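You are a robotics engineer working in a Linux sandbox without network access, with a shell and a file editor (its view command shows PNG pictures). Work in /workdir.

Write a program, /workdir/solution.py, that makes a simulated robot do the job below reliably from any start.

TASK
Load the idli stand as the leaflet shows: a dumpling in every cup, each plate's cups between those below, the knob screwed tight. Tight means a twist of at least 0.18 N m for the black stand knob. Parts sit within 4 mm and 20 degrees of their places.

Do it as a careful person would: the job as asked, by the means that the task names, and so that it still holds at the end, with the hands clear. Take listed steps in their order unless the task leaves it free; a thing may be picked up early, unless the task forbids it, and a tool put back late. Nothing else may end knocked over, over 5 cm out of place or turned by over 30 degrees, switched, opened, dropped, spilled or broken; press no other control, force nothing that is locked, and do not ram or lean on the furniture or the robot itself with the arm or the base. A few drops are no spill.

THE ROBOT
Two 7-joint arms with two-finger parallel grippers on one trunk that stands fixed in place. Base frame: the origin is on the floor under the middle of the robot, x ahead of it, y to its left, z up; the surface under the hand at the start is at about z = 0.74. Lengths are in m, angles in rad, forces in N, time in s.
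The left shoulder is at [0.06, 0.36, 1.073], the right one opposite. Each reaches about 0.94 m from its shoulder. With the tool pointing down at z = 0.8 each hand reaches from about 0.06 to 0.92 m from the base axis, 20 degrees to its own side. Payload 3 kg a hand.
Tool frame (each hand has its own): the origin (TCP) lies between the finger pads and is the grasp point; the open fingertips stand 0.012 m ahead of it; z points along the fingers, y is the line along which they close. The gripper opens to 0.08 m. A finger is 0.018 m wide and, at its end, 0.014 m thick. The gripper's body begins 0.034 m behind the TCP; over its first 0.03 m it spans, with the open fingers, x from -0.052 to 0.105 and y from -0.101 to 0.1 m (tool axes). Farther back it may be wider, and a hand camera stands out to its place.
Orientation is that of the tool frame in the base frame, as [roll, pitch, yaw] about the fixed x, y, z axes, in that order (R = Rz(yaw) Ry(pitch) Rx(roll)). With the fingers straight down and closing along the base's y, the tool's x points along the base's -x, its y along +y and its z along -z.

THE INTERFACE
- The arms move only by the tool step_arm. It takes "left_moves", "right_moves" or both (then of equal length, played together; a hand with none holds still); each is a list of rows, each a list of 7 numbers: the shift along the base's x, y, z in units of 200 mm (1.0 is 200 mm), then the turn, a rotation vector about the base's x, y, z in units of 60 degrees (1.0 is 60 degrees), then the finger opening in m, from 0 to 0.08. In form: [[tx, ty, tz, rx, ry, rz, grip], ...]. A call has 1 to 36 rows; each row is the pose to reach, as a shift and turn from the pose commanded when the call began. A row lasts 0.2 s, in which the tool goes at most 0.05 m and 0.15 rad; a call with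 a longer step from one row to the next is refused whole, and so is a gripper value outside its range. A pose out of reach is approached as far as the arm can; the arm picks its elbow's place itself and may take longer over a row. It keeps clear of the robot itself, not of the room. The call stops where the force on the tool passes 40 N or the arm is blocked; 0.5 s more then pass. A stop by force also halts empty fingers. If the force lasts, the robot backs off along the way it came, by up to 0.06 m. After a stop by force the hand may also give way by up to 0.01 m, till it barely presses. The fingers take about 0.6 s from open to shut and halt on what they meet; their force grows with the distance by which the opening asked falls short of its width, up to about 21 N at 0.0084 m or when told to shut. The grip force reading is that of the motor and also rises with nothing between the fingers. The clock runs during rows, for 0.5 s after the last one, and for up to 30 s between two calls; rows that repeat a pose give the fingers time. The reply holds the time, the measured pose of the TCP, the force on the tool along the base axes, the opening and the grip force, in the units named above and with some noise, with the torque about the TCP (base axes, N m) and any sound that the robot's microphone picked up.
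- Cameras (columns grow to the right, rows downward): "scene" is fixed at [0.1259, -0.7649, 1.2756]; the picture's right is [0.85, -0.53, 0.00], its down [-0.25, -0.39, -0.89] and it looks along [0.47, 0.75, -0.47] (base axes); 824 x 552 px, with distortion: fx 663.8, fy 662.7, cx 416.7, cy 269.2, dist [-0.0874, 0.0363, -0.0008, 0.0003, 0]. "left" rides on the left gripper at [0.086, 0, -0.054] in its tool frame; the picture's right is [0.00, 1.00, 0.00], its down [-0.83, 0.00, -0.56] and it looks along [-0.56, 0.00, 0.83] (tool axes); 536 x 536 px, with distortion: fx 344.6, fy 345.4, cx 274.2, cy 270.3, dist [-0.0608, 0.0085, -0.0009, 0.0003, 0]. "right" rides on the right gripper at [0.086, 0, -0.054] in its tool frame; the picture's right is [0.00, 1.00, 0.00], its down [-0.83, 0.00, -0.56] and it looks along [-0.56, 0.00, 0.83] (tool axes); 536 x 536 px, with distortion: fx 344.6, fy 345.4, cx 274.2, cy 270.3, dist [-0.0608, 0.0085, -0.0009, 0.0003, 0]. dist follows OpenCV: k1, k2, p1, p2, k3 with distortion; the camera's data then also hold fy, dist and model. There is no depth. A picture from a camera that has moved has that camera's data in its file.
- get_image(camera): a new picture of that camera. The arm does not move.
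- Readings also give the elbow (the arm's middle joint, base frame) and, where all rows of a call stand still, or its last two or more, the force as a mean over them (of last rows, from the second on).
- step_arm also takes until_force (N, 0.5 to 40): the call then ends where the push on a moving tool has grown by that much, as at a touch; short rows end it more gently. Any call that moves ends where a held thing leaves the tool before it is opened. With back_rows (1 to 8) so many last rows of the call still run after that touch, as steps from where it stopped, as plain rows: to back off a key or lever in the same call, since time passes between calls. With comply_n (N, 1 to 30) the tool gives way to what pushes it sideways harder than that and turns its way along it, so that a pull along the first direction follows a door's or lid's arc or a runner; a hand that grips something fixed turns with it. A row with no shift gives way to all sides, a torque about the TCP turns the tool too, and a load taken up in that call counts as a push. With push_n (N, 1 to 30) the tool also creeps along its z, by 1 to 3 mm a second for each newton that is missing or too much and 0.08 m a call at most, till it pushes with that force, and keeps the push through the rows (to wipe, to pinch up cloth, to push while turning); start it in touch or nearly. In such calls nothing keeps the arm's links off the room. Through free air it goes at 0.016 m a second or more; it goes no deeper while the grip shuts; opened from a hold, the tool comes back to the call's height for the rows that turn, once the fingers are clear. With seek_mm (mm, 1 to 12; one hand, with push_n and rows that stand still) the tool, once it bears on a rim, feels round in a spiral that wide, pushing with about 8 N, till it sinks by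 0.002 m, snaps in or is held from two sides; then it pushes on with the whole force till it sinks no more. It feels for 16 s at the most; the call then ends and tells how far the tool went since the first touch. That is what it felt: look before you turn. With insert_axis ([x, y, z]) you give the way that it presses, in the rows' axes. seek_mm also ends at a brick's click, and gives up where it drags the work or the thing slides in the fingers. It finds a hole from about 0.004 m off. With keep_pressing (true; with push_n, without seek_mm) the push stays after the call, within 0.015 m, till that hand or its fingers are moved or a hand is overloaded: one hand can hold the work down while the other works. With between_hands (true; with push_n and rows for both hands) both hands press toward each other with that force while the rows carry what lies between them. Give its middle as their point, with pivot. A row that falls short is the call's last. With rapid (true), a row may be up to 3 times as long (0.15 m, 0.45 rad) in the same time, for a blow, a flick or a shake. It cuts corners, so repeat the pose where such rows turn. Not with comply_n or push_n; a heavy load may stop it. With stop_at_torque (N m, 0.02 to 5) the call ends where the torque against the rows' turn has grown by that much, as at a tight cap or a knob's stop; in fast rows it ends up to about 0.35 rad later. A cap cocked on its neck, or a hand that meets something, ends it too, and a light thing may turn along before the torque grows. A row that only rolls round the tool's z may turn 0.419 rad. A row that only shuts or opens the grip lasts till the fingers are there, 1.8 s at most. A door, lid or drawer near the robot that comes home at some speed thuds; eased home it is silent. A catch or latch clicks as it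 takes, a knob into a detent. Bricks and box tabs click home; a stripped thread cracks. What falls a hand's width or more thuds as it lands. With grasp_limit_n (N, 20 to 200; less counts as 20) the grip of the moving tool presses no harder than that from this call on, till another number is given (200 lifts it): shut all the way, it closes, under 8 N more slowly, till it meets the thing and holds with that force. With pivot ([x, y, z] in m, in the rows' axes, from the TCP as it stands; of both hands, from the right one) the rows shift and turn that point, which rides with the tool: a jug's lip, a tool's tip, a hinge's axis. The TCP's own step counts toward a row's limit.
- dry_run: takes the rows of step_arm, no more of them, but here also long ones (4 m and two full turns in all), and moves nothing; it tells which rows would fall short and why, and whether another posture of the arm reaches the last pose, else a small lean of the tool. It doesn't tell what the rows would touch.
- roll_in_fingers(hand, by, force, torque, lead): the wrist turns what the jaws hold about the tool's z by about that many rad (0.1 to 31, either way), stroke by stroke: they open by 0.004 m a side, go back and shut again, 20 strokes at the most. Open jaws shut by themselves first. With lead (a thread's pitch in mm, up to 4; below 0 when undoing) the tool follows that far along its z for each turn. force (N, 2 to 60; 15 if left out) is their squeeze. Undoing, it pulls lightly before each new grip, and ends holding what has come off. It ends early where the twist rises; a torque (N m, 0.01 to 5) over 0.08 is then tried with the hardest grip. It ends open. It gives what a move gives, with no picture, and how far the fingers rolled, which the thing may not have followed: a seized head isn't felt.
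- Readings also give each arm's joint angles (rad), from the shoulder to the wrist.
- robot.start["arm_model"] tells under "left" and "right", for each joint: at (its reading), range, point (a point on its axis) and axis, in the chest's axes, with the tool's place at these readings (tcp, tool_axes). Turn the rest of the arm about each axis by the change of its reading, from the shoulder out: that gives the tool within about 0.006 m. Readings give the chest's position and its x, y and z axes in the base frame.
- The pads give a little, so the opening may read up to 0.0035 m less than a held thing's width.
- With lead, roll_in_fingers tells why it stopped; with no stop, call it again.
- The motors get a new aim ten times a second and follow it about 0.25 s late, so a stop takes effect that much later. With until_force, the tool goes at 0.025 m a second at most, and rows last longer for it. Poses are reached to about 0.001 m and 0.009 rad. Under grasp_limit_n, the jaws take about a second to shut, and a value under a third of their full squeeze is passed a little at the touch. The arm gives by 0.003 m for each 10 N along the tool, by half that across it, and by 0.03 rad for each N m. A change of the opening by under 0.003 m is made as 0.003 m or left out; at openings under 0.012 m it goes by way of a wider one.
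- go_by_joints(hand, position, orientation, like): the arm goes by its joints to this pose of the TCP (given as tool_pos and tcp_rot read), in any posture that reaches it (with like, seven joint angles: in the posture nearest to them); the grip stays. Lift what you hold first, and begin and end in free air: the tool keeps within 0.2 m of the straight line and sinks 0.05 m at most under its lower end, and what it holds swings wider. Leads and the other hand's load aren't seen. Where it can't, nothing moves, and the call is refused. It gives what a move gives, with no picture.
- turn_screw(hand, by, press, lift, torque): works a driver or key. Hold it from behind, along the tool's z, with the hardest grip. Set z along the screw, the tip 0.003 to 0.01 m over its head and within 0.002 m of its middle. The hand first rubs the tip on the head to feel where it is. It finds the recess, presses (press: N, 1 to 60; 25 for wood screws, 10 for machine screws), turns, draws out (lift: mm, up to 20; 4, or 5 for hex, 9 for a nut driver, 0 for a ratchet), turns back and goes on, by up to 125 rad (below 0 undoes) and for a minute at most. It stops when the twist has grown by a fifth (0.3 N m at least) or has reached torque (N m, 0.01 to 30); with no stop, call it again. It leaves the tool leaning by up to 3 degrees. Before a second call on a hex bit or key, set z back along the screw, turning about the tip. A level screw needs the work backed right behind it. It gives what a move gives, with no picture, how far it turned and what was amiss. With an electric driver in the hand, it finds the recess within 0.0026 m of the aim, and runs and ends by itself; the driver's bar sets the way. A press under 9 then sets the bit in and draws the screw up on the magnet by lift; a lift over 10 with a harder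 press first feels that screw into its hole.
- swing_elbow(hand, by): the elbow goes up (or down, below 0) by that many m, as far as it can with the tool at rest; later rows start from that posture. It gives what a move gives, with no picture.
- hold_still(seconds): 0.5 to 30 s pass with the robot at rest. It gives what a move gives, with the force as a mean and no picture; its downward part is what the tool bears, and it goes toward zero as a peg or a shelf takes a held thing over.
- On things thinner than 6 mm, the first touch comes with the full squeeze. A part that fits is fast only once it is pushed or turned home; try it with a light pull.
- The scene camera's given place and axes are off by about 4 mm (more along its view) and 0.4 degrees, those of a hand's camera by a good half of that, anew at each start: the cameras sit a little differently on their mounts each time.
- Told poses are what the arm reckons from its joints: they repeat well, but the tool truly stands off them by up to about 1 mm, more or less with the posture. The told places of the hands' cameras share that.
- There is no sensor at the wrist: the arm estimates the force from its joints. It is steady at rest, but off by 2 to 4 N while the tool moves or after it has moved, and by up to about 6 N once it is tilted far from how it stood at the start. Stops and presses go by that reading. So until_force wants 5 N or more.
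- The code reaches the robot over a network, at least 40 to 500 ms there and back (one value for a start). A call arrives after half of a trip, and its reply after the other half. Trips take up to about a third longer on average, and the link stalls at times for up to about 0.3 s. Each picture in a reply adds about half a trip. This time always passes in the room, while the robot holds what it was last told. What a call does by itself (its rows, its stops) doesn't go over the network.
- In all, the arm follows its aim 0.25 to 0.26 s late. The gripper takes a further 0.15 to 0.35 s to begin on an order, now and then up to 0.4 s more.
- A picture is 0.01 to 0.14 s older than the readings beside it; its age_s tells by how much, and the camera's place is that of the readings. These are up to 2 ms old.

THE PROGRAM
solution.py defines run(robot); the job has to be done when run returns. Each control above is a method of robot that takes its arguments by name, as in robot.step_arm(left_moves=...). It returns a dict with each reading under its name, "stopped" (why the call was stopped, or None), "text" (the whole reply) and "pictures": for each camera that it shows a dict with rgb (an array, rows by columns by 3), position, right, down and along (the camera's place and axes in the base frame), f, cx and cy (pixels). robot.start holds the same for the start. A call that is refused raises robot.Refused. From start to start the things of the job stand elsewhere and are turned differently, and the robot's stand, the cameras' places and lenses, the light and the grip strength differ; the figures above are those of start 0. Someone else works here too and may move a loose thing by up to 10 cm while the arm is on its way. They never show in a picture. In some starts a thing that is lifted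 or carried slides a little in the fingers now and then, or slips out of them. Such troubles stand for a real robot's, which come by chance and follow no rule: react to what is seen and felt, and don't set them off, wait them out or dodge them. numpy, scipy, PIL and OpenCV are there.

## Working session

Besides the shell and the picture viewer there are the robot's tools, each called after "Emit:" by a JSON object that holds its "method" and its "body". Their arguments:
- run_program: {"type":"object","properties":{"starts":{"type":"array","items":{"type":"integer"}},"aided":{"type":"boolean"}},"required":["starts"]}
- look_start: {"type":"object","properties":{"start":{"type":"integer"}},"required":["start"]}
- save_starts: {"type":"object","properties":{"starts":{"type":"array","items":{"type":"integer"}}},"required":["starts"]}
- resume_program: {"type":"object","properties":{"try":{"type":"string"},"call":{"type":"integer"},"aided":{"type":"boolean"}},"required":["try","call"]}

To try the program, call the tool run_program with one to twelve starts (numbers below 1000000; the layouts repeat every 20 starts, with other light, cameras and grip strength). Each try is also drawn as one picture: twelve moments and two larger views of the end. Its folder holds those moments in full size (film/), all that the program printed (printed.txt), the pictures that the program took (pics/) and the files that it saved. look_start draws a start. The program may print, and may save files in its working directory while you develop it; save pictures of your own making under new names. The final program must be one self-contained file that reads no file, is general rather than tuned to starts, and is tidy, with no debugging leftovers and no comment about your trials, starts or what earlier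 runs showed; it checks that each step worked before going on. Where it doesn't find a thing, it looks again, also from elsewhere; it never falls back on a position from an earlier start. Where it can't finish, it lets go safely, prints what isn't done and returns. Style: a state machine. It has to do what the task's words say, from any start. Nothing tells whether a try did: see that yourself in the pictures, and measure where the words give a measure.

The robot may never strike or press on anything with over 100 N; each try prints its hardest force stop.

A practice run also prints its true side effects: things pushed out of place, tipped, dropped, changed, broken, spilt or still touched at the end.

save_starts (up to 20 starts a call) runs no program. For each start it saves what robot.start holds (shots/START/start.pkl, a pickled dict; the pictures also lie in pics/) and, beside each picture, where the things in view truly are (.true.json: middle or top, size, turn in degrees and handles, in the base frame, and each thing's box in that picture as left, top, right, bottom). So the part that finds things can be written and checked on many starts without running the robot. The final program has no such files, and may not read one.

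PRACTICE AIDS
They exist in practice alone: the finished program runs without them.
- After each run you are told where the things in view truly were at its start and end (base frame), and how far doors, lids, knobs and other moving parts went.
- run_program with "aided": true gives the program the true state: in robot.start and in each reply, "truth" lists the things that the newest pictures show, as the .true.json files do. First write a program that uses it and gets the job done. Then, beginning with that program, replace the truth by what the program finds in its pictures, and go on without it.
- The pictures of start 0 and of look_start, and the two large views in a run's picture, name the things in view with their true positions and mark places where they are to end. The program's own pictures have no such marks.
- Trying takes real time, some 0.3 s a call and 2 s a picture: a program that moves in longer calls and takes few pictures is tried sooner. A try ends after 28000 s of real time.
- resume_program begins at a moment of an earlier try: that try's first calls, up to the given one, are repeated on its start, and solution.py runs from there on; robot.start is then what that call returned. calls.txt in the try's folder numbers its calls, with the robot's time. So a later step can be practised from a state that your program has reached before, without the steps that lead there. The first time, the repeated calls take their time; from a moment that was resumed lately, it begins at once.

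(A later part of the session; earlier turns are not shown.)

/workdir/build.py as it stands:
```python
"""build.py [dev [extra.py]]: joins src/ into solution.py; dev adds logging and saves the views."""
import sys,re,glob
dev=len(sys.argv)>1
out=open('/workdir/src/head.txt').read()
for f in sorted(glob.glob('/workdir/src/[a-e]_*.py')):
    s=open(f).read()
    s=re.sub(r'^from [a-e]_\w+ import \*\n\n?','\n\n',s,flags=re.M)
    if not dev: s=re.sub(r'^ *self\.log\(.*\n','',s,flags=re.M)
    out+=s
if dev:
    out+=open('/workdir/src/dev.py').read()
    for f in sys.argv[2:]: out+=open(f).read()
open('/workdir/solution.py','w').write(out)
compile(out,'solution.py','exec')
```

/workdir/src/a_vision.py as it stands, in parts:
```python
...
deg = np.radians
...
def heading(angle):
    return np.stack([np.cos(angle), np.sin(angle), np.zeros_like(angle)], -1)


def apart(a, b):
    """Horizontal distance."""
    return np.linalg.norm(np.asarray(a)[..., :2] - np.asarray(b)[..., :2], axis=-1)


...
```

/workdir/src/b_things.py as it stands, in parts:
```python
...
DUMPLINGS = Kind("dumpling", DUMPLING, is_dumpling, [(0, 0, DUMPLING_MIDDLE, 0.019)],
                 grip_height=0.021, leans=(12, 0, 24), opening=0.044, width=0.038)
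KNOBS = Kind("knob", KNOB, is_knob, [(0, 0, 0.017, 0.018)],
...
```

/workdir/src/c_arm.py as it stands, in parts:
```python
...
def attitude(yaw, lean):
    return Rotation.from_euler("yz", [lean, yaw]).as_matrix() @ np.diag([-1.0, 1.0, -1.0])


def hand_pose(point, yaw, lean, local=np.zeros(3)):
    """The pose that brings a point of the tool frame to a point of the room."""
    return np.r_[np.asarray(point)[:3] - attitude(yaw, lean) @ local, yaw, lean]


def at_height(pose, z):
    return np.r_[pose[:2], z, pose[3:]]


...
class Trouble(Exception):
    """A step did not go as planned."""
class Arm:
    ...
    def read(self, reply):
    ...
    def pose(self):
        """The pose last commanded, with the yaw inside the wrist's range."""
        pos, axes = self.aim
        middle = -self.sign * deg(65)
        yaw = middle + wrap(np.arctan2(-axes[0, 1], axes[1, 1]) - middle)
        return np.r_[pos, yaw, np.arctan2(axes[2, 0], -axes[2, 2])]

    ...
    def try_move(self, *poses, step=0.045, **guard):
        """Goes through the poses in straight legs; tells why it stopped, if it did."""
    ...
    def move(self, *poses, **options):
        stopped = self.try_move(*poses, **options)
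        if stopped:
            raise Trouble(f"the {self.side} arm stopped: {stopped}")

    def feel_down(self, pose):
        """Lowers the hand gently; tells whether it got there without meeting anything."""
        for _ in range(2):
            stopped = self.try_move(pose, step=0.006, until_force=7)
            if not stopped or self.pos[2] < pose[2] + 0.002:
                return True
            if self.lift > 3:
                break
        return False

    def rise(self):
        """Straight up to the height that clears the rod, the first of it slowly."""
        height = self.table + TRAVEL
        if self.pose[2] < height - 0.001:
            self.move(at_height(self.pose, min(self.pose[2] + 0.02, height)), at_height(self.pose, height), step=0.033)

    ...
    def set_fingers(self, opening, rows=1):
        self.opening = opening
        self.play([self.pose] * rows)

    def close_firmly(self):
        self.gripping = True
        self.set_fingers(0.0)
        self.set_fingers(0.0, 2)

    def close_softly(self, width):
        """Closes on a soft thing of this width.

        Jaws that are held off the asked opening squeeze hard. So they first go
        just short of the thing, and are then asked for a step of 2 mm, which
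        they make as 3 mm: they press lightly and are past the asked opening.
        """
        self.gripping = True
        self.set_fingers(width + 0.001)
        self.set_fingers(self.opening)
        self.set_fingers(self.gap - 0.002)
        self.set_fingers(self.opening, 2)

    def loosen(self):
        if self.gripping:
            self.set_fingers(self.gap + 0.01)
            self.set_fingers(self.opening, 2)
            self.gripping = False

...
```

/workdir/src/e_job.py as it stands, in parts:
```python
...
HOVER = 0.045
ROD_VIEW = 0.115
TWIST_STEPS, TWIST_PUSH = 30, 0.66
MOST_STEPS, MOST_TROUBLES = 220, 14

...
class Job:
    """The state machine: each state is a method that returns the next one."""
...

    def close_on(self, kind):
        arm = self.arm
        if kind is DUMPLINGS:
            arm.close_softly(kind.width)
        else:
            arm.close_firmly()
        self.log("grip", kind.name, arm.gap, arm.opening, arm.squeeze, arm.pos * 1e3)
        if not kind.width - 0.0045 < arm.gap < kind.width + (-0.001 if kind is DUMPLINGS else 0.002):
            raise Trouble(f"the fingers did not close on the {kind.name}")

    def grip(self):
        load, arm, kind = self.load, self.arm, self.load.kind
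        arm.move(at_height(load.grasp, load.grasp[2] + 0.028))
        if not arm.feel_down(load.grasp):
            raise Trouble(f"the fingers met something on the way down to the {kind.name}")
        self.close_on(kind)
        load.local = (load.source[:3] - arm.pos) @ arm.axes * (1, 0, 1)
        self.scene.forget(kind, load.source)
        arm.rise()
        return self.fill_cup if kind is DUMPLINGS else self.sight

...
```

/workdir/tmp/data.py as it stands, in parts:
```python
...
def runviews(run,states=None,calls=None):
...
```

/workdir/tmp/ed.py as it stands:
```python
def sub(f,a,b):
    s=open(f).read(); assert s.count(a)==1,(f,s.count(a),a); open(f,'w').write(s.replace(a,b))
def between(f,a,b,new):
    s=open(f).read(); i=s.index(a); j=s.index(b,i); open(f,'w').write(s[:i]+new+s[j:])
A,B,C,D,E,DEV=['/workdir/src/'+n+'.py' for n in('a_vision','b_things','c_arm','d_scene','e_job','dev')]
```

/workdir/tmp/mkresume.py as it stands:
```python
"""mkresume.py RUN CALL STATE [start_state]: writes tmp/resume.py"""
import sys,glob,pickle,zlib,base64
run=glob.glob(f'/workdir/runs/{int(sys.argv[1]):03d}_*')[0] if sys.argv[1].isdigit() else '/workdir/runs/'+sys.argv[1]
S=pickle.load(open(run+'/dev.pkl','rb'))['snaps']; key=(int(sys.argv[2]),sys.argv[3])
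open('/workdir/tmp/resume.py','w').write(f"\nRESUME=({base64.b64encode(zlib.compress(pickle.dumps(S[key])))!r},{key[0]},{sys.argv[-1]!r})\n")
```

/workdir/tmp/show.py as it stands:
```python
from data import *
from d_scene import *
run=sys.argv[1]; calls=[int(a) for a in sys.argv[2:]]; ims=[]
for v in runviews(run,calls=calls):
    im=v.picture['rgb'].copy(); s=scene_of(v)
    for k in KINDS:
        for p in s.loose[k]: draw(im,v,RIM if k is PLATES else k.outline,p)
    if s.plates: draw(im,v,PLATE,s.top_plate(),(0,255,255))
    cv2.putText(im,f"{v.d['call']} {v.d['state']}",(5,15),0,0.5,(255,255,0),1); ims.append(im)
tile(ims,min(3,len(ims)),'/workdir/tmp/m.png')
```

Emit:
{"method": "run_program", "body": {"starts": [4,6,10,11]}}

```text
start 4: the program ran to its end; ended at 1445 s after 615 calls; force stops 0; side effects: none; picture: runs/036_start4/film.png
truly, at the start (base frame, m): idli stand middle [0.485, 0.162, 0.826], turned -93.0 degrees; idli plate middle [0.37, 0.526, 0.756], turned -90.0 degrees; rice dumpling middle [0.422, 0.399, 0.761], turned -90.0 degrees; rice dumpling middle [0.497, 0.399, 0.761], turned -40.0 degrees; rice dumpling middle [0.572, 0.399, 0.761], turned 10.0 degrees; steel spacer middle [0.332, 0.397, 0.754], turned -90.0 degrees; idli plate middle [0.368, -0.18, 0.756], turned -73.0 degrees; rice dumpling middle [0.417, -0.052, 0.761], turned -68.0 degrees; rice dumpling middle [0.492, -0.05, 0.761], turned -18.0 degrees; rice dumpling middle [0.567, -0.048, 0.761], turned 32.0 degrees; steel spacer middle [0.327, -0.052, 0.754], turned -88.0 degrees; idli plate middle [0.544, 0.526, 0.756], turned -60.0 degrees; rice dumpling middle [0.422, 0.329, 0.761], turned -50.0 degrees; rice dumpling middle [0.497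, 0.329, 0.761], turned 0.0 degrees; rice dumpling middle [0.572, 0.329, 0.761], turned 50.0 degrees; steel spacer middle [0.383, 0.256, 0.75], turned 165.0 degrees
truly, at the end (base frame, m): idli stand middle [0.484, 0.162, 0.826], turned -93.0 degrees; idli plate middle [0.483, 0.162, 0.85], turned -90.0 degrees; rice dumpling middle [0.461, 0.198, 0.857], turned -5.0 degrees; rice dumpling middle [0.462, 0.124, 0.857], turned -134.0 degrees; rice dumpling middle [0.572, 0.399, 0.761], turned 10.0 degrees; steel spacer middle [0.313, 0.391, 0.752], turned 84.0 degrees; idli plate middle [0.368, -0.18, 0.756], turned -73.0 degrees; rice dumpling middle [0.417, -0.052, 0.761], turned -68.0 degrees; rice dumpling middle [0.505, 0.199, 0.817], turned 37.0 degrees; rice dumpling middle [0.567, -0.048, 0.761], turned 32.0 degrees; idli plate middle [0.484, 0.162, 0.77], turned -90.0 degrees; rice dumpling middle [0.462, 0.2, 0.777], turned 70.0 degrees; rice dumpling middle [0.526, 0.162, 0.857], turned 160.0 degrees; idli plate middle [0.484, 0.162, 0.81], turned -30.0 degrees; rice dumpling middle [0.506, 0.123, 0.817], turned -118.0 degrees; rice dumpling middle [0.439, 0.161, 0.817], turned 157.0 degrees
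approach: the spacer is not where it was
approach: the spacer is not where it was
approach: the spacer is not where it was
approach: the spacer is not where it was
approach: the spacer is not where it was
grip: the left arm stopped: stopped in row 6 (left hand): the held thing left the tool; the commanded pose is now the measured one
approach: no spacer is seen where it can be gripped
approach: no spacer is seen where it can be gripped
approach: no spacer is seen where it can be gripped
approach: no spacer is seen where it can be gripped
approach: no spacer is seen where it can be gripped
approach: no spacer is seen where it can be gripped
approach: no spacer is seen where it can be gripped
approach: no spacer is seen where it can be gripped
approach: no spacer is seen where it can be gripped
Not done: the stand holds 3 of 4 plates, 9 of 12 dumplings and 2 of 3 spacers; the knob is not tight.

start 6: the program ran to its end; ended at 1318 s after 530 calls; force stops 0; side effects: none; picture: runs/036_start6/film.png
truly, at the start (base frame, m): idli stand middle [0.553, -0.052, 0.826], turned -96.0 degrees; idli plate middle [0.45, 0.328, 0.756], turned -88.0 degrees; rice dumpling middle [0.506, 0.202, 0.761], turned -88.0 degrees; rice dumpling middle [0.581, 0.205, 0.761], turned -38.0 degrees; rice dumpling middle [0.656, 0.207, 0.761], turned 12.0 degrees; steel spacer middle [0.416, 0.198, 0.754], turned -88.0 degrees; idli plate middle [0.477, -0.381, 0.756], turned -77.0 degrees; rice dumpling middle [0.533, -0.256, 0.761], turned -72.0 degrees; rice dumpling middle [0.608, -0.258, 0.761], turned -22.0 degrees; rice dumpling middle [0.683, -0.261, 0.761], turned 28.0 degrees; steel spacer middle [0.443, -0.251, 0.754], turned -92.0 degrees;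 idli plate middle [0.624, 0.333, 0.756], turned -58.0 degrees; rice dumpling middle [0.525, 0.126, 0.761], turned -27.0 degrees; rice dumpling middle [0.583, 0.135, 0.761], turned 2.0 degrees; rice dumpling middle [0.658, 0.137, 0.761], turned 52.0 degrees; steel spacer middle [0.443, 0.166, 0.754], turned -97.0 degrees
truly, at the end (base frame, m): idli stand middle [0.553, -0.055, 0.826], turned -100.0 degrees; idli plate middle [0.552, -0.055, 0.81], turned -35.0 degrees; rice dumpling middle [0.57, -0.095, 0.817], turned -164.0 degrees; rice dumpling middle [0.508, -0.05, 0.817], turned -129.0 degrees; idli plate middle [0.552, -0.055, 0.85], turned -96.0 degrees; rice dumpling middle [0.526, -0.09, 0.857], turned 151.0 degrees; rice dumpling middle [0.51, -0.05, 0.897], turned -5.0 degrees; rice dumpling middle [0.578, -0.02, 0.897], turned 45.0 degrees; idli plate middle [0.553, -0.055, 0.77], turned -95.0 degrees; rice dumpling middle [0.527, -0.091, 0.777], turned -92.0 degrees; idli plate middle [0.553, -0.055, 0.89], turned -36.0 degrees; rice dumpling middle [0.571, -0.095, 0.897], turned -20.0 degrees; rice dumpling middle [0.535, -0.016, 0.857], turned 11.0 degrees; black stand knob middle [0.553, -0.055, 0.916], turned -149.0 degrees; red tray middle [0.566, -0.31, 0.746], turned -92.0 degrees; red tray middle [0.539, 0.257, 0.746], turned -88.0 degrees
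grip: the right arm stopped: stopped in row 6 (right hand): the held thing left the tool; the commanded pose is now the measured one

start 10: the program ran to its end; ended at 1720 s after 720 calls; force stops 0; side effects: none; picture: runs/036_start10/film.png
truly, at the start (base frame, m): idli stand middle [0.586, 0.02, 0.826], turned -100.0 degrees; idli plate middle [0.476, 0.381, 0.756], turned -90.0 degrees; rice dumpling middle [0.528, 0.254, 0.761], turned -90.0 degrees; rice dumpling middle [0.603, 0.254, 0.761], turned -40.0 degrees; rice dumpling middle [0.678, 0.253, 0.761], turned 10.0 degrees; steel spacer middle [0.438, 0.253, 0.754], turned -90.0 degrees; idli plate middle [0.47, -0.336, 0.756], turned -75.0 degrees; rice dumpling middle [0.522, -0.209, 0.761], turned -70.0 degrees; rice dumpling middle [0.597, -0.209, 0.761], turned -20.0 degrees; rice dumpling middle [0.672, -0.209, 0.761], turned 30.0 degrees; steel spacer middle [0.432, -0.207, 0.754], turned -90.0 degrees; idli plate middle [0.65, 0.38, 0.756], turned -60.0 degrees; rice dumpling middle [0.527, 0.184, 0.761], turned -50.0 degrees; rice dumpling middle [0.602, 0.184, 0.761], turned 0.0 degrees; rice dumpling middle [0.677, 0.183, 0.761], turned 50.0 degrees; steel spacer middle [0.455, 0.214, 0.754], turned -116.0 degrees
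truly, at the end (base frame, m): idli stand middle [0.587, 0.021, 0.826], turned -100.0 degrees; idli plate middle [0.587, 0.021, 0.851], turned -91.0 degrees; rice dumpling middle [0.527, 0.255, 0.761], turned -91.0 degrees; rice dumpling middle [0.603, 0.254, 0.761], turned -40.0 degrees; rice dumpling middle [0.63, 0.021, 0.855], turned 114.0 degrees; steel spacer middle [0.438, 0.253, 0.754], turned -90.0 degrees; idli plate middle [0.47, -0.336, 0.756], turned -75.0 degrees; rice dumpling middle [0.608, 0.059, 0.817], turned 55.0 degrees; rice dumpling middle [0.542, 0.022, 0.817], turned 165.0 degrees; idli plate middle [0.587, 0.021, 0.77], turned -90.0 degrees; rice dumpling middle [0.527, 0.184, 0.761], turned -50.0 degrees; rice dumpling middle [0.602, 0.184, 0.761], turned 0.0 degrees; rice dumpling middle [0.677, 0.184, 0.761], turned 50.0 degrees; idli plate middle [0.586, 0.022, 0.81], turned -31.0 degrees; rice dumpling middle [0.565, 0.058, 0.777], turned 70.0 degrees; black stand knob middle [0.422, -0.154, 0.758], turned -68.0 degrees
grip: the fingers did not close on the dumpling
grip: the fingers did not close on the dumpling
grip: the fingers did not close on the dumpling
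grip: the fingers did not close on the dumpling
grip: the fingers did not close on the dumpling
grip: the fingers did not close on the dumpling
grip: the fingers did not close on the dumpling
grip: the fingers did not close on the dumpling
grip: the fingers did not close on the dumpling
grip: the fingers did not close on the dumpling
grip: the fingers did not close on the dumpling
grip: the fingers did not close on the dumpling
grip: the fingers did not close on the dumpling
grip: the fingers did not close on the dumpling
approach: the dumpling is not where it was
Not done: the stand holds 3 of 4 plates, 7 of 12 dumplings and 2 of 3 spacers; the knob is not tight.

start 11: the program ran to its end; ended at 1359 s after 638 calls; force stops 0; side effects: none; picture: runs/036_start11/film.png
truly, at the start (base frame, m): idli stand middle [0.496, 0.063, 0.826], turned -74.0 degrees; idli plate middle [0.422, 0.421, 0.756], turned -88.0 degrees; rice dumpling middle [0.48, 0.297, 0.761], turned -88.0 degrees; rice dumpling middle [0.555, 0.3, 0.761], turned -38.0 degrees; rice dumpling middle [0.63, 0.303, 0.761], turned 12.0 degrees; steel spacer middle [0.39, 0.291, 0.754], turned -88.0 degrees; idli plate middle [0.42, -0.286, 0.756], turned -75.0 degrees; rice dumpling middle [0.472, -0.159, 0.761], turned -70.0 degrees; rice dumpling middle [0.547, -0.159, 0.761], turned -20.0 degrees; rice dumpling middle [0.622, -0.159, 0.761], turned 30.0 degrees; steel spacer middle [0.382, -0.157, 0.754], turned -90.0 degrees; idli plate middle [0.596, 0.429, 0.756], turned -58.0 degrees; rice dumpling middle [0.483, 0.227, 0.761], turned -48.0 degrees; rice dumpling middle [0.558, 0.23, 0.761], turned 2.0 degrees; rice dumpling middle [0.633, 0.233, 0.761], turned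 52.0 degrees; steel spacer middle [0.384, 0.142, 0.75], turned -18.0 degrees
truly, at the end (base frame, m): idli stand middle [0.496, 0.064, 0.826], turned -75.0 degrees; idli plate middle [0.495, 0.064, 0.77], turned -93.0 degrees; rice dumpling middle [0.515, 0.024, 0.898], turned -150.0 degrees; rice dumpling middle [0.452, 0.066, 0.897], turned -72.0 degrees; rice dumpling middle [0.518, 0.097, 0.898], turned 129.0 degrees; idli plate middle [0.496, 0.063, 0.81], turned -33.0 degrees; rice dumpling middle [0.478, 0.103, 0.857], turned 46.0 degrees; rice dumpling middle [0.473, 0.027, 0.857], turned -143.0 degrees; idli plate middle [0.495, 0.064, 0.89], turned -34.0 degrees; idli plate middle [0.496, 0.063, 0.85], turned 26.0 degrees; black stand knob middle [0.496, 0.064, 0.916], turned -131.0 degrees; red tray middle [0.513, 0.351, 0.746], turned -88.0 degrees
fill_cup: the dumpling is not in the fingers
fill_cup: the dumpling is not in the fingers
fill_cup: the dumpling is not in the fingers
fill_cup: the dumpling is not in the fingers
```

```bash
cd /workdir; python tmp/sum.py 36
```

```text
== 036_start10 cpu 547
 plate yaws [-0.2, -0.6, -0.8]
 pokes 5
 dumpling gaps [38.8, 36.1, 36.1, 36.1, 36.1, 36.1, 36.1, 38.8, 38.8, 38.8, 38.8, 38.8, 38.8, 38.8, 38.8, 38.8, 38.8, 38.8, 38.8, 38.8, 35.7] force 0.0 1.0
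 held 0.6003 0.7733 squeeze [38.9]
     76 TROUBLE grip: the fingers did not close on the dumpling
    299 TROUBLE grip: the fingers did not close on the dumpling
    330 TROUBLE grip: the fingers did not close on the dumpling
    362 TROUBLE grip: the fingers did not close on the dumpling
    393 TROUBLE grip: the fingers did not close on the dumpling
    424 TROUBLE grip: the fingers did not close on the dumpling
    455 TROUBLE grip: the fingers did not close on the dumpling
    487 TROUBLE grip: the fingers did not close on the dumpling
    518 TROUBLE grip: the fingers did not close on the dumpling
    549 TROUBLE grip: the fingers did not close on the dumpling
    580 TROUBLE grip: the fingers did not close on the dumpling
    611 TROUBLE grip: the fingers did not close on the dumpling
    643 TROUBLE grip: the fingers did not close on the dumpling
    674 TROUBLE grip: the fingers did not close on the dumpling
    717 TROUBLE approach: the dumpling is not where it was
== 036_start11 cpu 299
 plate yaws [-0.6, 0.1, -0.1, -0.9]
 pokes 8
 dumpling gaps [36.3, 36.3, 36.3, 35.9, 36.3, 36.3, 35.9, 36.1, 36.3, 36.3, 36.3, 36.3, 36.3, 36.3, 36.1, 36.3] force 0.0 1.3
 held -0.8941 0.7791 squeeze [21.0]
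 twist n 20 mean8 [0.13, 0.13, 0.17, 0.25] 0.2502 z 930.3 928.6
    364   ! grip step_arm None ['heard: thud']
    366 TROUBLE fill_cup: the dumpling is not in the fingers
    435   ! grip step_arm None ['heard: thud']
    437 TROUBLE fill_cup: the dumpling is not in the fingers
    473 TROUBLE fill_cup: the dumpling is not in the fingers
    509 TROUBLE fill_cup: the dumpling is not in the fingers
== 036_start4 cpu 540
 plate yaws [-0.2, -0.4, -0.4]
 pokes 5
 dumpling gaps [36.2, 36.2, 36.2, 36.2, 36.2, 36.2, 36.2, 36.2, 36.2] force 0.0 1.2
 held 0.512 6.0 squeeze [34.8]
    129 TROUBLE approach: the spacer is not where it was
    246 TROUBLE approach: the spacer is not where it was
    269 TROUBLE approach: the spacer is not where it was
    292 TROUBLE approach: the spacer is not where it was
    315 TROUBLE approach: the spacer is not where it was
    437   ! grip step_arm stopped in row 6 (left hand): the held thing left the tool; the commanded pose is now the measured one []
    437 TROUBLE grip: the left arm stopped: stopped in row 6 (left hand): the held thing left the tool; the commanded pose is now the measured one
    460 TROUBLE approach: no spacer is seen where it can be gripped
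    479 TROUBLE approach: no spacer is seen where it can be gripped
    498 TROUBLE approach: no spacer is seen where it can be gripped
    517 TROUBLE approach: no spacer is seen where it can be gripped
    537 TROUBLE approach: no spacer is seen where it can be gripped
    556 TROUBLE approach: no spacer is seen where it can be gripped
    575 TROUBLE approach: no spacer is seen where it can be gripped
    595 TROUBLE approach: no spacer is seen where it can be gripped
    614 TROUBLE approach: no spacer is seen where it can be gripped
== 036_start6 cpu 221
 plate yaws [0.0, 0.3, 0.3, 1.4]
 pokes 8
 dumpling gaps [36.2, 36.2, 36.2, 36.2, 36.2, 36.2, 36.0, 36.0, 36.2, 36.2, 36.2, 36.0] force 0.0 1.4
 held 0.317 6.0 squeeze [25.1]
 twist n 25 mean8 [0.01, 0.07, 0.13, 0.19, 0.24] 0.2543 z 930.3 929.3
    339   ! grip step_arm stopped in row 6 (right hand): the held thing left the tool; the commanded pose is now the measured one []
    339 TROUBLE grip: the right arm stopped: stopped in row 6 (right hand): the held thing left the tool; the commanded pose is now the measured one
```

```bash
cd /workdir && grep -E "grip d|approach d" runs/036_start10/log.txt | cut -c1-150 | head -24; echo; grep -E "grip d|approach d|held|thud|TROUB" runs/036_start11/log.txt | cut -c1-150 | tail -36; echo; sed -n '/^ *33[0-9] /p;/^ *36[0-9] /p' runs/036_start6/log.txt | cut -c1-200; echo; grep -E "spacer" runs/036_start4/log.txt | grep -v survey| cut -c1-170 | head -20
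```

```text
  70 approach dumpling left [0.602 0.185 0.745 0] [-35 12] -35 [0.199 -0.814 0 0]
  76 grip dumpling 0.0388 0.0368 0.1 [603 184 765]
 101 approach dumpling right [0.597 -0.14 0.743 0] [35 12] 35 [0.738 1.59 0 0]
 107 grip dumpling 0.0361 0.0371 0.3 [597 -138 765]
 120 approach dumpling right [0.522 -0.14 0.743 0] [35 12] 35 [0.224 0.0117 0 0]
 126 grip dumpling 0.0361 0.0371 0.2 [522 -140 765]
 139 approach dumpling right [0.672 -0.14 0.743 0] [30 12] 30 [0.0172 0.323 0 0]
 145 grip dumpling 0.0361 0.0371 0.2 [672 -140 764]
 199 approach dumpling right [0.596 -0.211 0.743 0] [15 12] 15 [0.709 0.632 0 0]
 205 grip dumpling 0.0361 0.0371 0.6 [597 -211 764]
 217 approach dumpling right [0.521 -0.21 0.743 0] [20 12] 20 [0 0.636 0 0]
 223 grip dumpling 0.0361 0.0371 1 [522 -210 764]
 235 approach dumpling right [0.673 -0.211 0.743 0] [15 12] 15 [-1.29 0.834 0 0]
 241 grip dumpling 0.0361 0.0371 0.2 [672 -210 765]
 293 approach dumpling left [0.602 0.184 0.745 0] [40 12] 40 [0.708 -1.26 0 0]
 299 grip dumpling 0.0388 0.0368 0.1 [603 183 765]
 324 approach dumpling left [0.602 0.184 0.743 0] [-90 12] -90 [-0.666 -0.471 1.18 0]
 330 grip dumpling 0.0388 0.0368 0.1 [601 184 765]
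 356 approach dumpling left [0.527 0.185 0.743 0] [-40 12] -40 [0.801 0.0403 1.18 0]
 362 grip dumpling 0.0388 0.0368 0.1 [527 185 766]
 387 approach dumpling left [0.527 0.185 0.743 0] [55 12] 55 [0.0763 -0.813 1.18 0]
 393 grip dumpling 0.0388 0.0368 0.1 [526 184 766]
 418 approach dumpling left [0.526 0.185 0.743 0] [-85 12] -85 [1.05 -0.257 1.18 0]
 424 grip dumpling 0.0388 0.0368 0.1 [527 185 766]

 286 grip dumpling 0.0361 0.037 0.6 [549 -159 765]
 289 held 0.7116 0.0361 0.9 [0.977 2.69]
 298 approach dumpling right [0.624 -0.159 0.744 0] [20 12] 20 [-1.36 0.984 0 0]
 304 grip dumpling 0.0363 0.037 0 [623 -158 765]
 308 held 0.6805 0.0363 0.6 [0.27 -0.755]
 357 approach dumpling left [0.481 0.299 0.744 0] [-10 12] -10 [-1.88 -2.18 0 0]
 363 grip dumpling 0.0363 0.037 0 [478 297 765]
 364   ! grip step_arm None ['heard: thud']
 366 held -0.8941 0.0359 0.1 [3.27 1.24]
 366 TROUBLE fill_cup: the dumpling is not in the fingers
 368 held -0.7949 0.0359 0.1 [3.42 1.17]
 392 approach dumpling left [0.484 0.216 0.744 0] [45 24] 45 [-0.0329 0.0424 0.687 0]
 398 grip dumpling 0.0363 0.037 0.5 [483 216 766]
 401 held 0.4312 0.0363 0.5 [1.47 -3.22]
 410 approach dumpling left [0.557 0.302 0.744 0] [-5 12] -5 [-2.19 -2.03 0 0]
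 416 grip dumpling 0.0363 0.037 1 [554 300 765]
 419 held 0.6034 0.0363 0.7 [0.288 -1.08]
 428 approach dumpling left [0.632 0.305 0.744 0] [-5 12] -5 [-2.73 -0.69 0 0]
 434 grip dumpling 0.0363 0.037 0.5 [628 304 765]
 435   ! grip step_arm None ['heard: thud']
 437 held -0.09909 0.0359 0 [1.22 1.04]
 437 TROUBLE fill_cup: the dumpling is not in the fingers
 439 held -0.1608 0.0359 0 [1.89 0.527]
 464 approach dumpling left [0.561 0.236 0.744 0] [10 12] 10 [0.85 -2.11 0.687 0]
 470 grip dumpling 0.0363 0.037 0.6 [562 234 766]
 473 held -0.1458 0.0359 0.1 [2.44 0.776]
 473 TROUBLE fill_cup: the dumpling is not in the fingers
 475 held -0.153 0.0359 0.1 [2.18 1.87]
 500 approach dumpling left [0.56 0.236 0.744 0] [-75 12] -75 [-0.322 -3.63 0.687 0]
 506 grip dumpling 0.0361 0.037 0.1 [560 232 766]
 509 held -0.194 0.0359 0.1 [2.38 0.67]
 509 TROUBLE fill_cup: the dumpling is not in the fingers
 511 held -0.1445 0.0359 0 [2.07 0.116]
 535 approach dumpling left [0.556 0.237 0.744 0] [-120 12] -120 [0.253 -4.28 0.687 0]
 541 grip dumpling 0.0363 0.037 0.2 [557 233 766]
 544 held 0.6797 0.0365 0.7 [1.55 0.305]

 332 inspect spacer dz -0.6541 yaw 0.5756 at [551 -52.6] [0.735] [0.742 0.714 0.879] off [1.4 0.531 0.821] collar 0.6646 knob 0.2553 1111
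 332 q right [0.487 0.054 0.061 2.05 -0.052 1.18 -0.311]
 334 approach plate right [0.649 -0.388 0.743 0.749] [85 38] 102.7 [0.956 2.07 1.37 4.68]
 338 grip plate 0.0185 0 25.4 [650 -387 773]
 339   ! grip step_arm stopped in row 6 (right hand): the held thing left the tool; the commanded pose is now the measured one []
 339 TROUBLE grip: the right arm stopped: stopped in row 6 (right hand): the held thing left the tool; the commanded pose is now the measured one
 361 survey {'plate': 1, 'spacer': 0, 'dumpling': 3, 'knob': 1} [0.55 -0.052 0.739] 0.7518
 363 inspect None dz -0.7551 yaw 0.4254 at [551 -52.5] [0.893] [0.794 0.879 0.709] off [1.07 0.166 1.19] collar 0.7398 knob 0.1039 1111
 363 q left [0.607 0.232 0.091 1.81 -0.047 1.24 -0.161]
 366 approach plate right [0.653 -0.389 0.742 0.782] [125 38] 140.6 [0 3.41 3.05 2.19]

 129 approach spacer left [0.382 0.256 0.74 0] [75 38] 65 None
 129 TROUBLE approach: the spacer is not where it was
 152 approach spacer right [0.326 -0.0517 0.744 0] [-40 38] -40 [0.65 -1.05 0 0]
 156 grip spacer 0.017 0 35.1 [327 -53.1 768]
 159 load spacer [0.106 -0.672 -0.572] [0 0 0] [0.823]
 169 inspect spacer dz -0.2616 yaw -0.6894 at [484 162] [0.806] [0.805 0.75 0.894] off [0.594 0.732 1.02] collar 0.5993 knob 0.2438 1111
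 246 approach spacer left [0.383 0.256 0.74 0] [90 38] 70 None
 246 TROUBLE approach: the spacer is not where it was
 269 approach spacer left [0.382 0.256 0.74 0] [90 38] 70 None
 269 TROUBLE approach: the spacer is not where it was
 292 approach spacer left [0.382 0.256 0.74 0] [90 38] 70 None
 292 TROUBLE approach: the spacer is not where it was
 315 approach spacer left [0.382 0.256 0.74 0] [90 38] 70 None
 315 TROUBLE approach: the spacer is not where it was
 340 approach spacer left [0.382 0.256 0.74 0] [90 38] 70 [0 0 -0.26 0]
 344 grip spacer 0.016 0 35.7 [382 256 764]
 347 load spacer [0.855 1.18 -0.768] [0 0 0] [0.805]
 357 inspect spacer dz -0.09858 yaw 59.82 at [484 162] [0.829] [0.763 0.899 0.787] off [0.695 1.58 0.905] collar 0.6853 knob 0.2879 1111
 432 approach spacer left [0.331 0.398 0.744 0] [-5 38] -5 [0.64 -0.231 0 0]
 436 grip spacer 0.017 0 34.6 [332 397 768]
```

```bash
cd /workdir && python - <<'E'
import glob,json
S=set()
for f in glob.glob('shots/*/**/*.true.json',recursive=True):
    for t in json.load(open(f))['things']:
        if 'dump' in t['name']: S.add(tuple(t['size']))
print(S)
E
head -3 runs/036_start11/log.txt; cat > tmp/x2.py <<'E'
def exp(self):
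    load,arm,scene=self.load,self.arm,self.scene; R=self.robot
    arm.read(R.hold_still(seconds=0.5))
    def st(n=3):
        o=[(arm.gap*1e3,arm.squeeze,'!'*bool(arm.reply['stopped']))]
        for k in range(n): arm.set_fingers(arm.opening,1); o.append((arm.gap*1e3,arm.squeeze,'!'*bool(arm.reply['stopped'])))
        return ' '.join('%.1f/%.1f%s'%x for x in o)
    def truth():
        return min([t for t in R.get_image(camera=arm.side).get('truth',[]) if 'dump' in t['name']],key=lambda c:apart(c['centre'],arm.pos))
    def rel():
        t=truth(); return ((np.array(t['centre'])-arm.pos)@attitude(arm.pose[3],0)*1e3).round(1),t['yaw'],t['tilt']
    g=load.grasp; top=at_height(g,g[2]+0.028)
    self.log('grasp',g*1e3,np.degrees(g[3:]),truth())
    arm.move(top); arm.feel_down(g); self.log('down',*rel()); arm.close_softly(0.038); self.log(st(3),*rel())
    for dz in (0.004,0.008,0.012):
        arm.try_move(at_height(g,g[2]+dz)); self.log('up',dz,st(0),*rel())
    R.hold_still(seconds=5); self.log('wait',st(1),*rel())
    arm.try_move(g); arm.loosen(); arm.move(top)
    for P,off,dyaw in ((35,0,0),(35,0.0015,0),(35,0,15),(35,-0.0015,15),(34,0,15)):
        t=truth(); h=hand_pose(np.r_[t['centre'][:2],g[2]]+off*heading(g[3]+np.pi/2),g[3]+deg(dyaw),g[4]); arm.move(at_height(h,top[2]))
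        arm.set_fingers(0.045); arm.set_fingers(P/1e3); arm.set_fingers(arm.opening); arm.opening=arm.gap+0.0015; a=st(0); F=[]
        for z in np.arange(0.02,-0.001,-0.002): arm.try_move(at_height(h,h[2]+z)); F.append(arm.lift)
        self.log('slide',P,off,dyaw,a,np.array(F),st(2),*rel())
        arm.try_move(at_height(h,h[2]+0.012)); self.log('   up',st(1),*rel())
        arm.try_move(h); arm.set_fingers(0.046); arm.set_fingers(0.046); arm.move(at_height(h,top[2]))
Job.exp=exp
E
python tmp/mkresume.py 036_start11 357 grip exp && python build.py dev tmp/x2.py tmp/resume.py
```

```text
{(0.038, 0.038, 0.034)}
  13 calib left [-0.0938 2.22 1.86 1.06 -2.25 -11.3] 0.7442 0.4705
  27 calib right [-3.7 0.407 -1.91 -3.14 -3.93 -1.53] 0.7436 0.2505
  45 survey {'plate': 4, 'spacer': 3, 'dumpling': 12, 'knob': 1} [0.495 0.0645 0.74] 0.6969
```

Emit:
{"method": "resume_program", "body": {"try": "036_start11", "call": 357, "aided": true}}

```text
start 11: the program ran to its end; ended at 798 s after 156 calls; force stops 0; side effects: none; picture: runs/037_start11/film.png
truly, at the start (base frame, m): idli stand middle [0.496, 0.063, 0.826], turned -74.0 degrees; idli plate middle [0.422, 0.421, 0.756], turned -88.0 degrees; rice dumpling middle [0.48, 0.297, 0.761], turned -88.0 degrees; rice dumpling middle [0.555, 0.3, 0.761], turned -38.0 degrees; rice dumpling middle [0.63, 0.303, 0.761], turned 12.0 degrees; steel spacer middle [0.39, 0.291, 0.754], turned -88.0 degrees; idli plate middle [0.42, -0.286, 0.756], turned -75.0 degrees; rice dumpling middle [0.472, -0.159, 0.761], turned -70.0 degrees; rice dumpling middle [0.547, -0.159, 0.761], turned -20.0 degrees; rice dumpling middle [0.622, -0.159, 0.761], turned 30.0 degrees; steel spacer middle [0.382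, -0.157, 0.754], turned -90.0 degrees; idli plate middle [0.596, 0.429, 0.756], turned -58.0 degrees; rice dumpling middle [0.483, 0.227, 0.761], turned -48.0 degrees; rice dumpling middle [0.558, 0.23, 0.761], turned 2.0 degrees; rice dumpling middle [0.633, 0.233, 0.761], turned 52.0 degrees; steel spacer middle [0.384, 0.142, 0.75], turned -18.0 degrees
truly, at the end (base frame, m): rice dumpling middle [0.476, 0.293, 0.761], turned -83.0 degrees; rice dumpling middle [0.555, 0.3, 0.761], turned -38.0 degrees; rice dumpling middle [0.63, 0.303, 0.761], turned 12.0 degrees; idli plate middle [0.494, 0.062, 0.89], turned -30.0 degrees; black stand knob middle [0.382, -0.094, 0.758], turned -90.0 degrees; red tray middle [0.512, 0.351, 0.746], turned -88.0 degrees; idli stand leaflet middle [0.821, 0.084, 0.873], turned -91.0 degrees
```

```bash
cd /workdir && cat runs/037_start11/log.txt | cut -c1-220 | head -40
```

```text
 359 grasp [479 297 765 -175 209] [-10 12] {'name': 'rice dumpling', 'centre': [0.48, 0.297, 0.761], 'size': [0.038, 0.038, 0.034], 'yaw': -88.0, 'tilt': 0, 'foot_top_z': [0.744, 0.778]}
 362 down [-1.5 -0.1 4.5] -88 0
 370 36.3/0.3 36.3/0.3 36.3/0.6 36.3/0.0 [-1.7 -1.1 4.6] -87 0
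 372 up 0.004 36.3/0.4 [-1 -1.2 4.8] -87 0
 374 up 0.008 36.3/0.2 [-1.4 -1.3 4.3] -87 0
 376 up 0.012 36.3/0.5 [-1.7 -1.1 5] -87 0
 379 wait 36.3/0.5 36.3/0.4 [-1.7 -1.1 5] -87 0
 402 slide 35 0 0 35.2/0.1 [-0.3 1.4 1 0.5 0.8 3.1 2.1 1.7 1.5 1 2.5] 35.5/1.2 35.7/1.5 35.7/1.2 [0.2 -1.5 4.9] -85 0
 405    up 35.7/1.0 35.7/0.9 [1.2 -0.5 5.2] -85 0
 428 slide 35 0.0015 0 35.5/0.0 [0.3 0.9 0.1 0.6 0.3 1.1 3.2 1.8 1.1 1.6 1.2] 35.9/1.7 35.7/0.7 35.7/0.5 [-0.4 -0.4 4.5] -85 0
 431    up 35.7/1.2 35.7/0.7 [-0.5 -0.5 4.9] -85 0
 454 slide 35 0 15 34.8/0.0 [1.2 -0.2 0.4 2.3 2.1 3.5 5 6.6 3.4 0.7 1] 35.3/1.1 35.3/1.2 35.3/1.3 [-0.2 -1.3 4.9] -85 0
 457    up 35.3/0.9 35.3/1.5 [0.2 -0.4 5.1] -85 0
 480 slide 35 -0.0015 15 35.3/0.0 [0.7 1.2 3.6 0 -0.4 0.7 1.2 3.7 2.8 1.3 1.4] 35.9/0.9 35.7/0.8 35.7/1.2 [-0.4 -0.4 4.8] -84 0
 483    up 35.7/1.0 35.7/0.6 [0.1 -0.4 5.1] -84 0
 506 slide 34 0 15 33.8/0.1 [1.1 0.9 0.4 1.9 2.8 3.4 4.8 4.3 0.3 2.8 2.3] 35.7/0.8 35.5/1.2 35.5/0.5 [-0.9 -1.2 4.2] -83 0
 509    up 35.5/1.1 35.5/1.1 [-0.5 -1.1 4.3] -83 0
cpu 1
```

```bash
cd /workdir && cat > tmp/x2.py <<'E'
def exp(self):
    load,arm,scene=self.load,self.arm,self.scene; R=self.robot
    arm.read(R.hold_still(seconds=0.5))
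    def truth():
        return min([t for t in R.get_image(camera=arm.side).get('truth',[]) if 'dump' in t['name']],key=lambda c:apart(c['centre'],arm.pos))
    def rel():
        t=truth(); return ((np.array(t['centre'])-arm.pos)@attitude(arm.pose[3],0)*1e3).round(1),t['yaw'],t['tilt']
    g=load.grasp; top=at_height(g,g[2]+0.028)
    arm.move(top); arm.feel_down(g); arm.close_softly(0.038); self.log(arm.gap,*rel())
    for dz in (0.02,0.05,0.08,0.11,0.14,0.17,0.2):
        s=arm.try_move(at_height(g,g[2]+dz)); self.log('up',dz,arm.gap,arm.squeeze,*rel())
    for k in range(3):
        arm.try_move(at_height(g,g[2]+0.005)); arm.rise(); self.log('again',arm.gap,arm.squeeze,*rel())
Job.exp=exp
E
python build.py dev tmp/x2.py tmp/resume.py
```

```text
(no output)
```

Emit:
{"method": "resume_program", "body": {"try": "036_start11", "call": 357, "aided": true}}

```text
start 11: the program ran to its end; ended at 697 s after 31 calls; force stops 0; side effects: dumpling is still touched; picture: runs/038_start11/film.png
truly, at the start (base frame, m): idli stand middle [0.496, 0.063, 0.826], turned -74.0 degrees; idli plate middle [0.422, 0.421, 0.756], turned -88.0 degrees; rice dumpling middle [0.48, 0.297, 0.761], turned -88.0 degrees; rice dumpling middle [0.555, 0.3, 0.761], turned -38.0 degrees; rice dumpling middle [0.63, 0.303, 0.761], turned 12.0 degrees; steel spacer middle [0.39, 0.291, 0.754], turned -88.0 degrees; idli plate middle [0.42, -0.286, 0.756], turned -75.0 degrees; rice dumpling middle [0.472, -0.159, 0.761], turned -70.0 degrees; rice dumpling middle [0.547, -0.159, 0.761], turned -20.0 degrees; rice dumpling middle [0.622, -0.159, 0.761], turned 30.0 degrees; steel spacer middle [0.382, -0.157, 0.754], turned -90.0 degrees; idli plate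 middle [0.596, 0.429, 0.756], turned -58.0 degrees; rice dumpling middle [0.483, 0.227, 0.761], turned -48.0 degrees; rice dumpling middle [0.558, 0.23, 0.761], turned 2.0 degrees; rice dumpling middle [0.633, 0.233, 0.761], turned 52.0 degrees; steel spacer middle [0.384, 0.142, 0.75], turned -18.0 degrees
truly, at the end (base frame, m): idli stand middle [0.495, 0.062, 0.826], turned -73.0 degrees; idli plate middle [0.494, 0.062, 0.77], turned -90.0 degrees; rice dumpling middle [0.479, 0.296, 0.959], turned -85.0 degrees; rice dumpling middle [0.555, 0.3, 0.761], turned -38.0 degrees; rice dumpling middle [0.63, 0.303, 0.761], turned 12.0 degrees; idli plate middle [0.495, 0.062, 0.81], turned -30.0 degrees; rice dumpling middle [0.475, 0.101, 0.857], turned 49.0 degrees; idli plate middle [0.494, 0.062, 0.89], turned -30.0 degrees; rice dumpling middle [0.472, 0.101, 0.777], turned 167.0 degrees; idli plate middle [0.495, 0.062, 0.85], turned 29.0 degrees; rice dumpling middle [0.517, 0.099, 0.817], turned 55.0 degrees; black stand knob middle [0.382, -0.094, 0.758], turned -90.0 degrees; red tray middle [0.512, 0.351, 0.746], turned -88.0 degrees; idli stand leaflet middle [0.821, 0.084, 0.873], turned -91.0 degrees
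```

```bash
cd /workdir && cat runs/038_start11/log.txt | cut -c1-220 | head -40; cd tmp; python show.py 036_start11 366 401 437 473 509 544
```

```text
 365 0.0363 [-1.6 -0.8 4] -87 0
 367 up 0.02 0.0363 0.2 [-1.9 -1 3.7] -87 0
 369 up 0.05 0.0361 0.2 [-0.9 -1.4 3.6] -87 0
 371 up 0.08 0.0361 0 [-1.2 -0.6 4.1] -87 0
 373 up 0.11 0.0363 0.5 [-1.2 -1 4.4] -87 0
 375 up 0.14 0.0363 0.1 [-1.2 -0.8 3.6] -87 0
 377 up 0.17 0.0361 0.3 [-2 -0.9 3.7] -87 0
 379 up 0.2 0.0361 0.2 [-1.9 -1.1 4.3] -87 0
 382 again 0.0363 0.6 [-0.3 -0.6 8.4] -85 2
 385 again 0.0363 0.6 [-0.2 -0.3 8.2] -85 1
 388 again 0.0363 0.7 [-1.1 -1.1 8.8] -85 1
cpu 0
```

View /workdir/tmp/m.png

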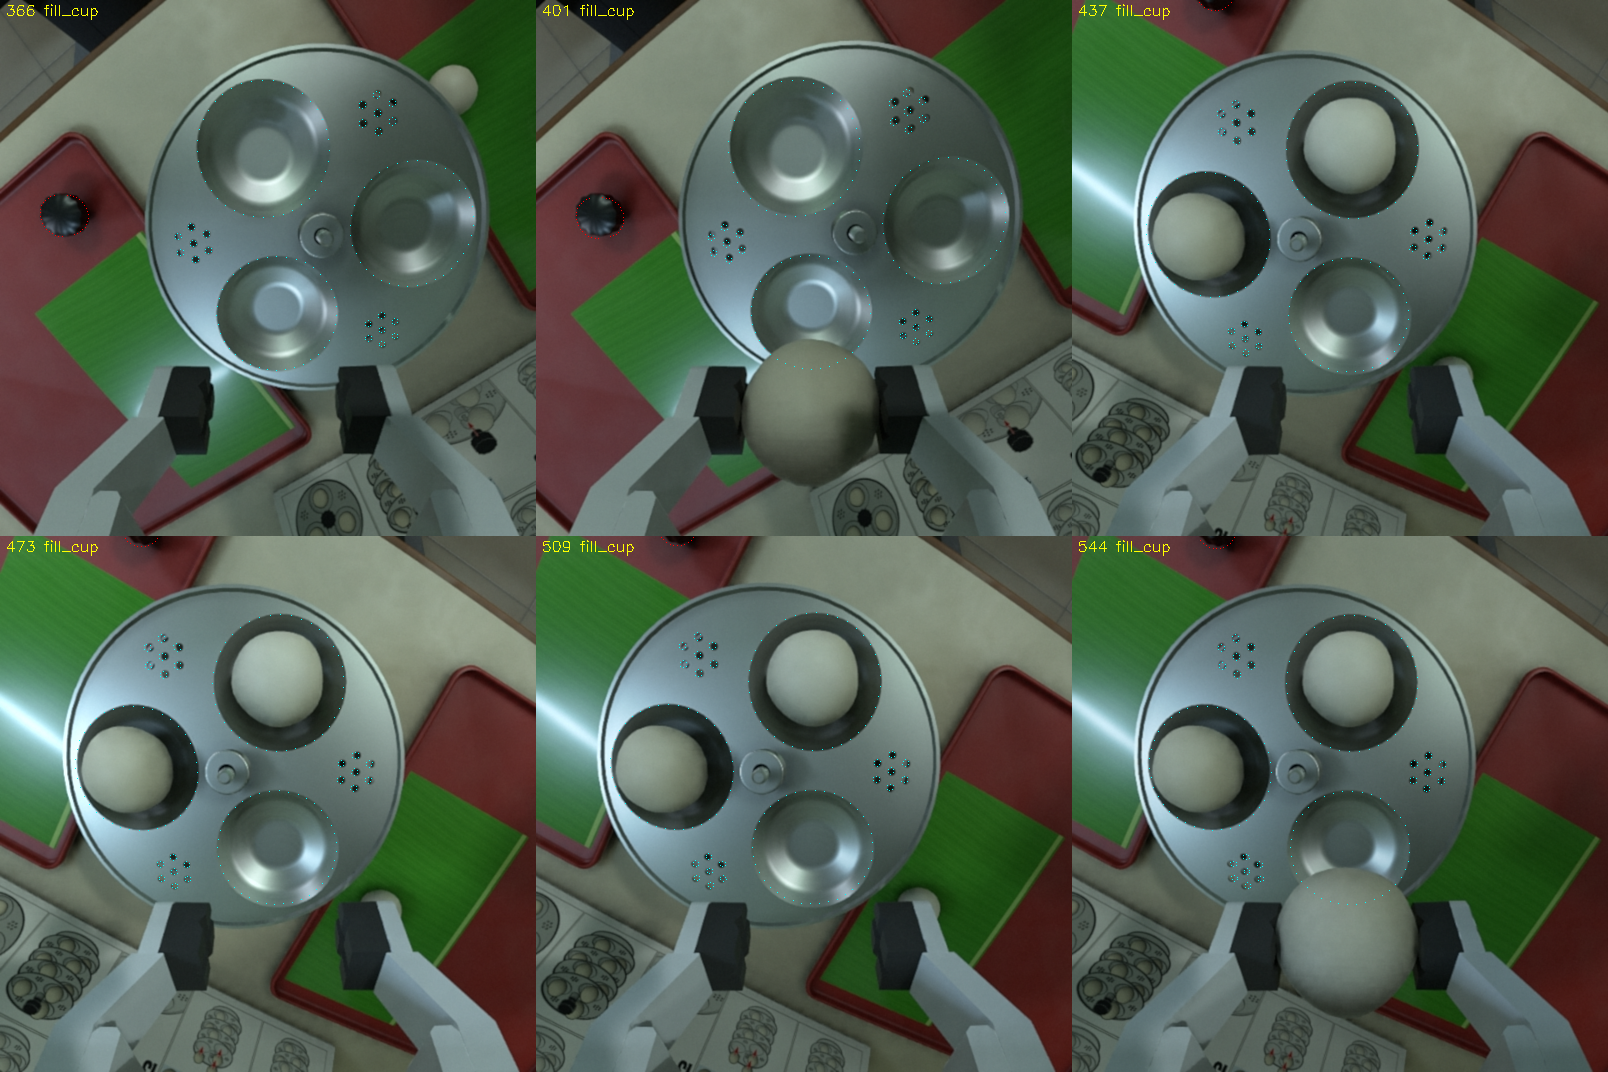

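```bash
cd /workdir && PYTHONPATH=tmp python - <<'E'
from ed import *
between(C,'    def close_softly','    def loosen','''    def wedge_onto(self, pose, opening):
        """Takes a soft thing by sliding the fingers down over it; tells whether they got there.

        Jaws that are held off the asked opening squeeze hard. So they are set in
        free air, and the order is then eased by too little for them to follow.
        """
        self.set_fingers(opening)
        self.set_fingers(opening)
        self.opening, self.gripping = self.gap + 0.0014, True
        return self.feel_down(at_height(pose, pose[2] + 0.019)) and self.feel_down(pose, 0.0025, 13)

''')
sub(C,'''    def feel_down(self, pose):''','''    def feel_down(self, pose, step=0.006, force=7):''')
sub(C,'step=0.006, until_force=7)','step=step, until_force=force)')
between(E,'    def close_on','        load.local = (load.source','''    def close_on(self, kind):
        arm = self.arm
        arm.close_firmly()
        self.log("grip", kind.name, arm.gap, arm.opening, arm.squeeze, arm.pos * 1e3)
        if not kind.width - 0.0045 < arm.gap < kind.width + 0.002:
            raise Trouble(f"the fingers did not close on the {kind.name}")

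    def grip(self):
        load, arm, kind = self.load, self.arm, self.load.kind
        arm.move(at_height(load.grasp, load.grasp[2] + 0.028))
        if not (arm.wedge_onto(load.grasp, DUMPLING_GRIP) if kind is DUMPLINGS else arm.feel_down(load.grasp)):
            raise Trouble(f"the fingers met something on the way down to the {kind.name}")
        if kind is not DUMPLINGS:
            self.close_on(kind)
        self.log("grip" if kind is DUMPLINGS else "down", kind.name, arm.gap, arm.opening, arm.squeeze, arm.lift, (arm.pos - load.grasp[:3]) * 1e3)
''')
sub(E,'ROD_VIEW = 0.115\n','ROD_VIEW = 0.115\nDUMPLING_GRIP = 0.0348\n')
sub(B,'opening=0.044, width=0.038','opening=0.04, width=0.038')
E
cd tmp; grep survey ../runs/036_start4/log.txt | tail -9 | head -1;  python - <<'E'
from data import *
print([(v.d['call'],v.d['state']) for v in runviews('036_start4') if 430<v.d['call']<461])
E
python show.py 036_start4 129 246 340 442 444 454
```

```text
 496 survey {'plate': 1, 'spacer': 0, 'dumpling': 3, 'knob': 1} [0.483 0.159 0.74] 0.6433
[(432, 'approach'), (443, 'survey'), (445, 'survey'), (447, 'survey'), (449, 'survey'), (452, 'survey'), (454, 'survey'), (456, 'survey'), (458, 'survey'), (460, 'inspect')]
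```

```bash
cd /workdir/tmp; python show.py 036_start4 129 246 340 432 443 449
```

```text
(no output)
```

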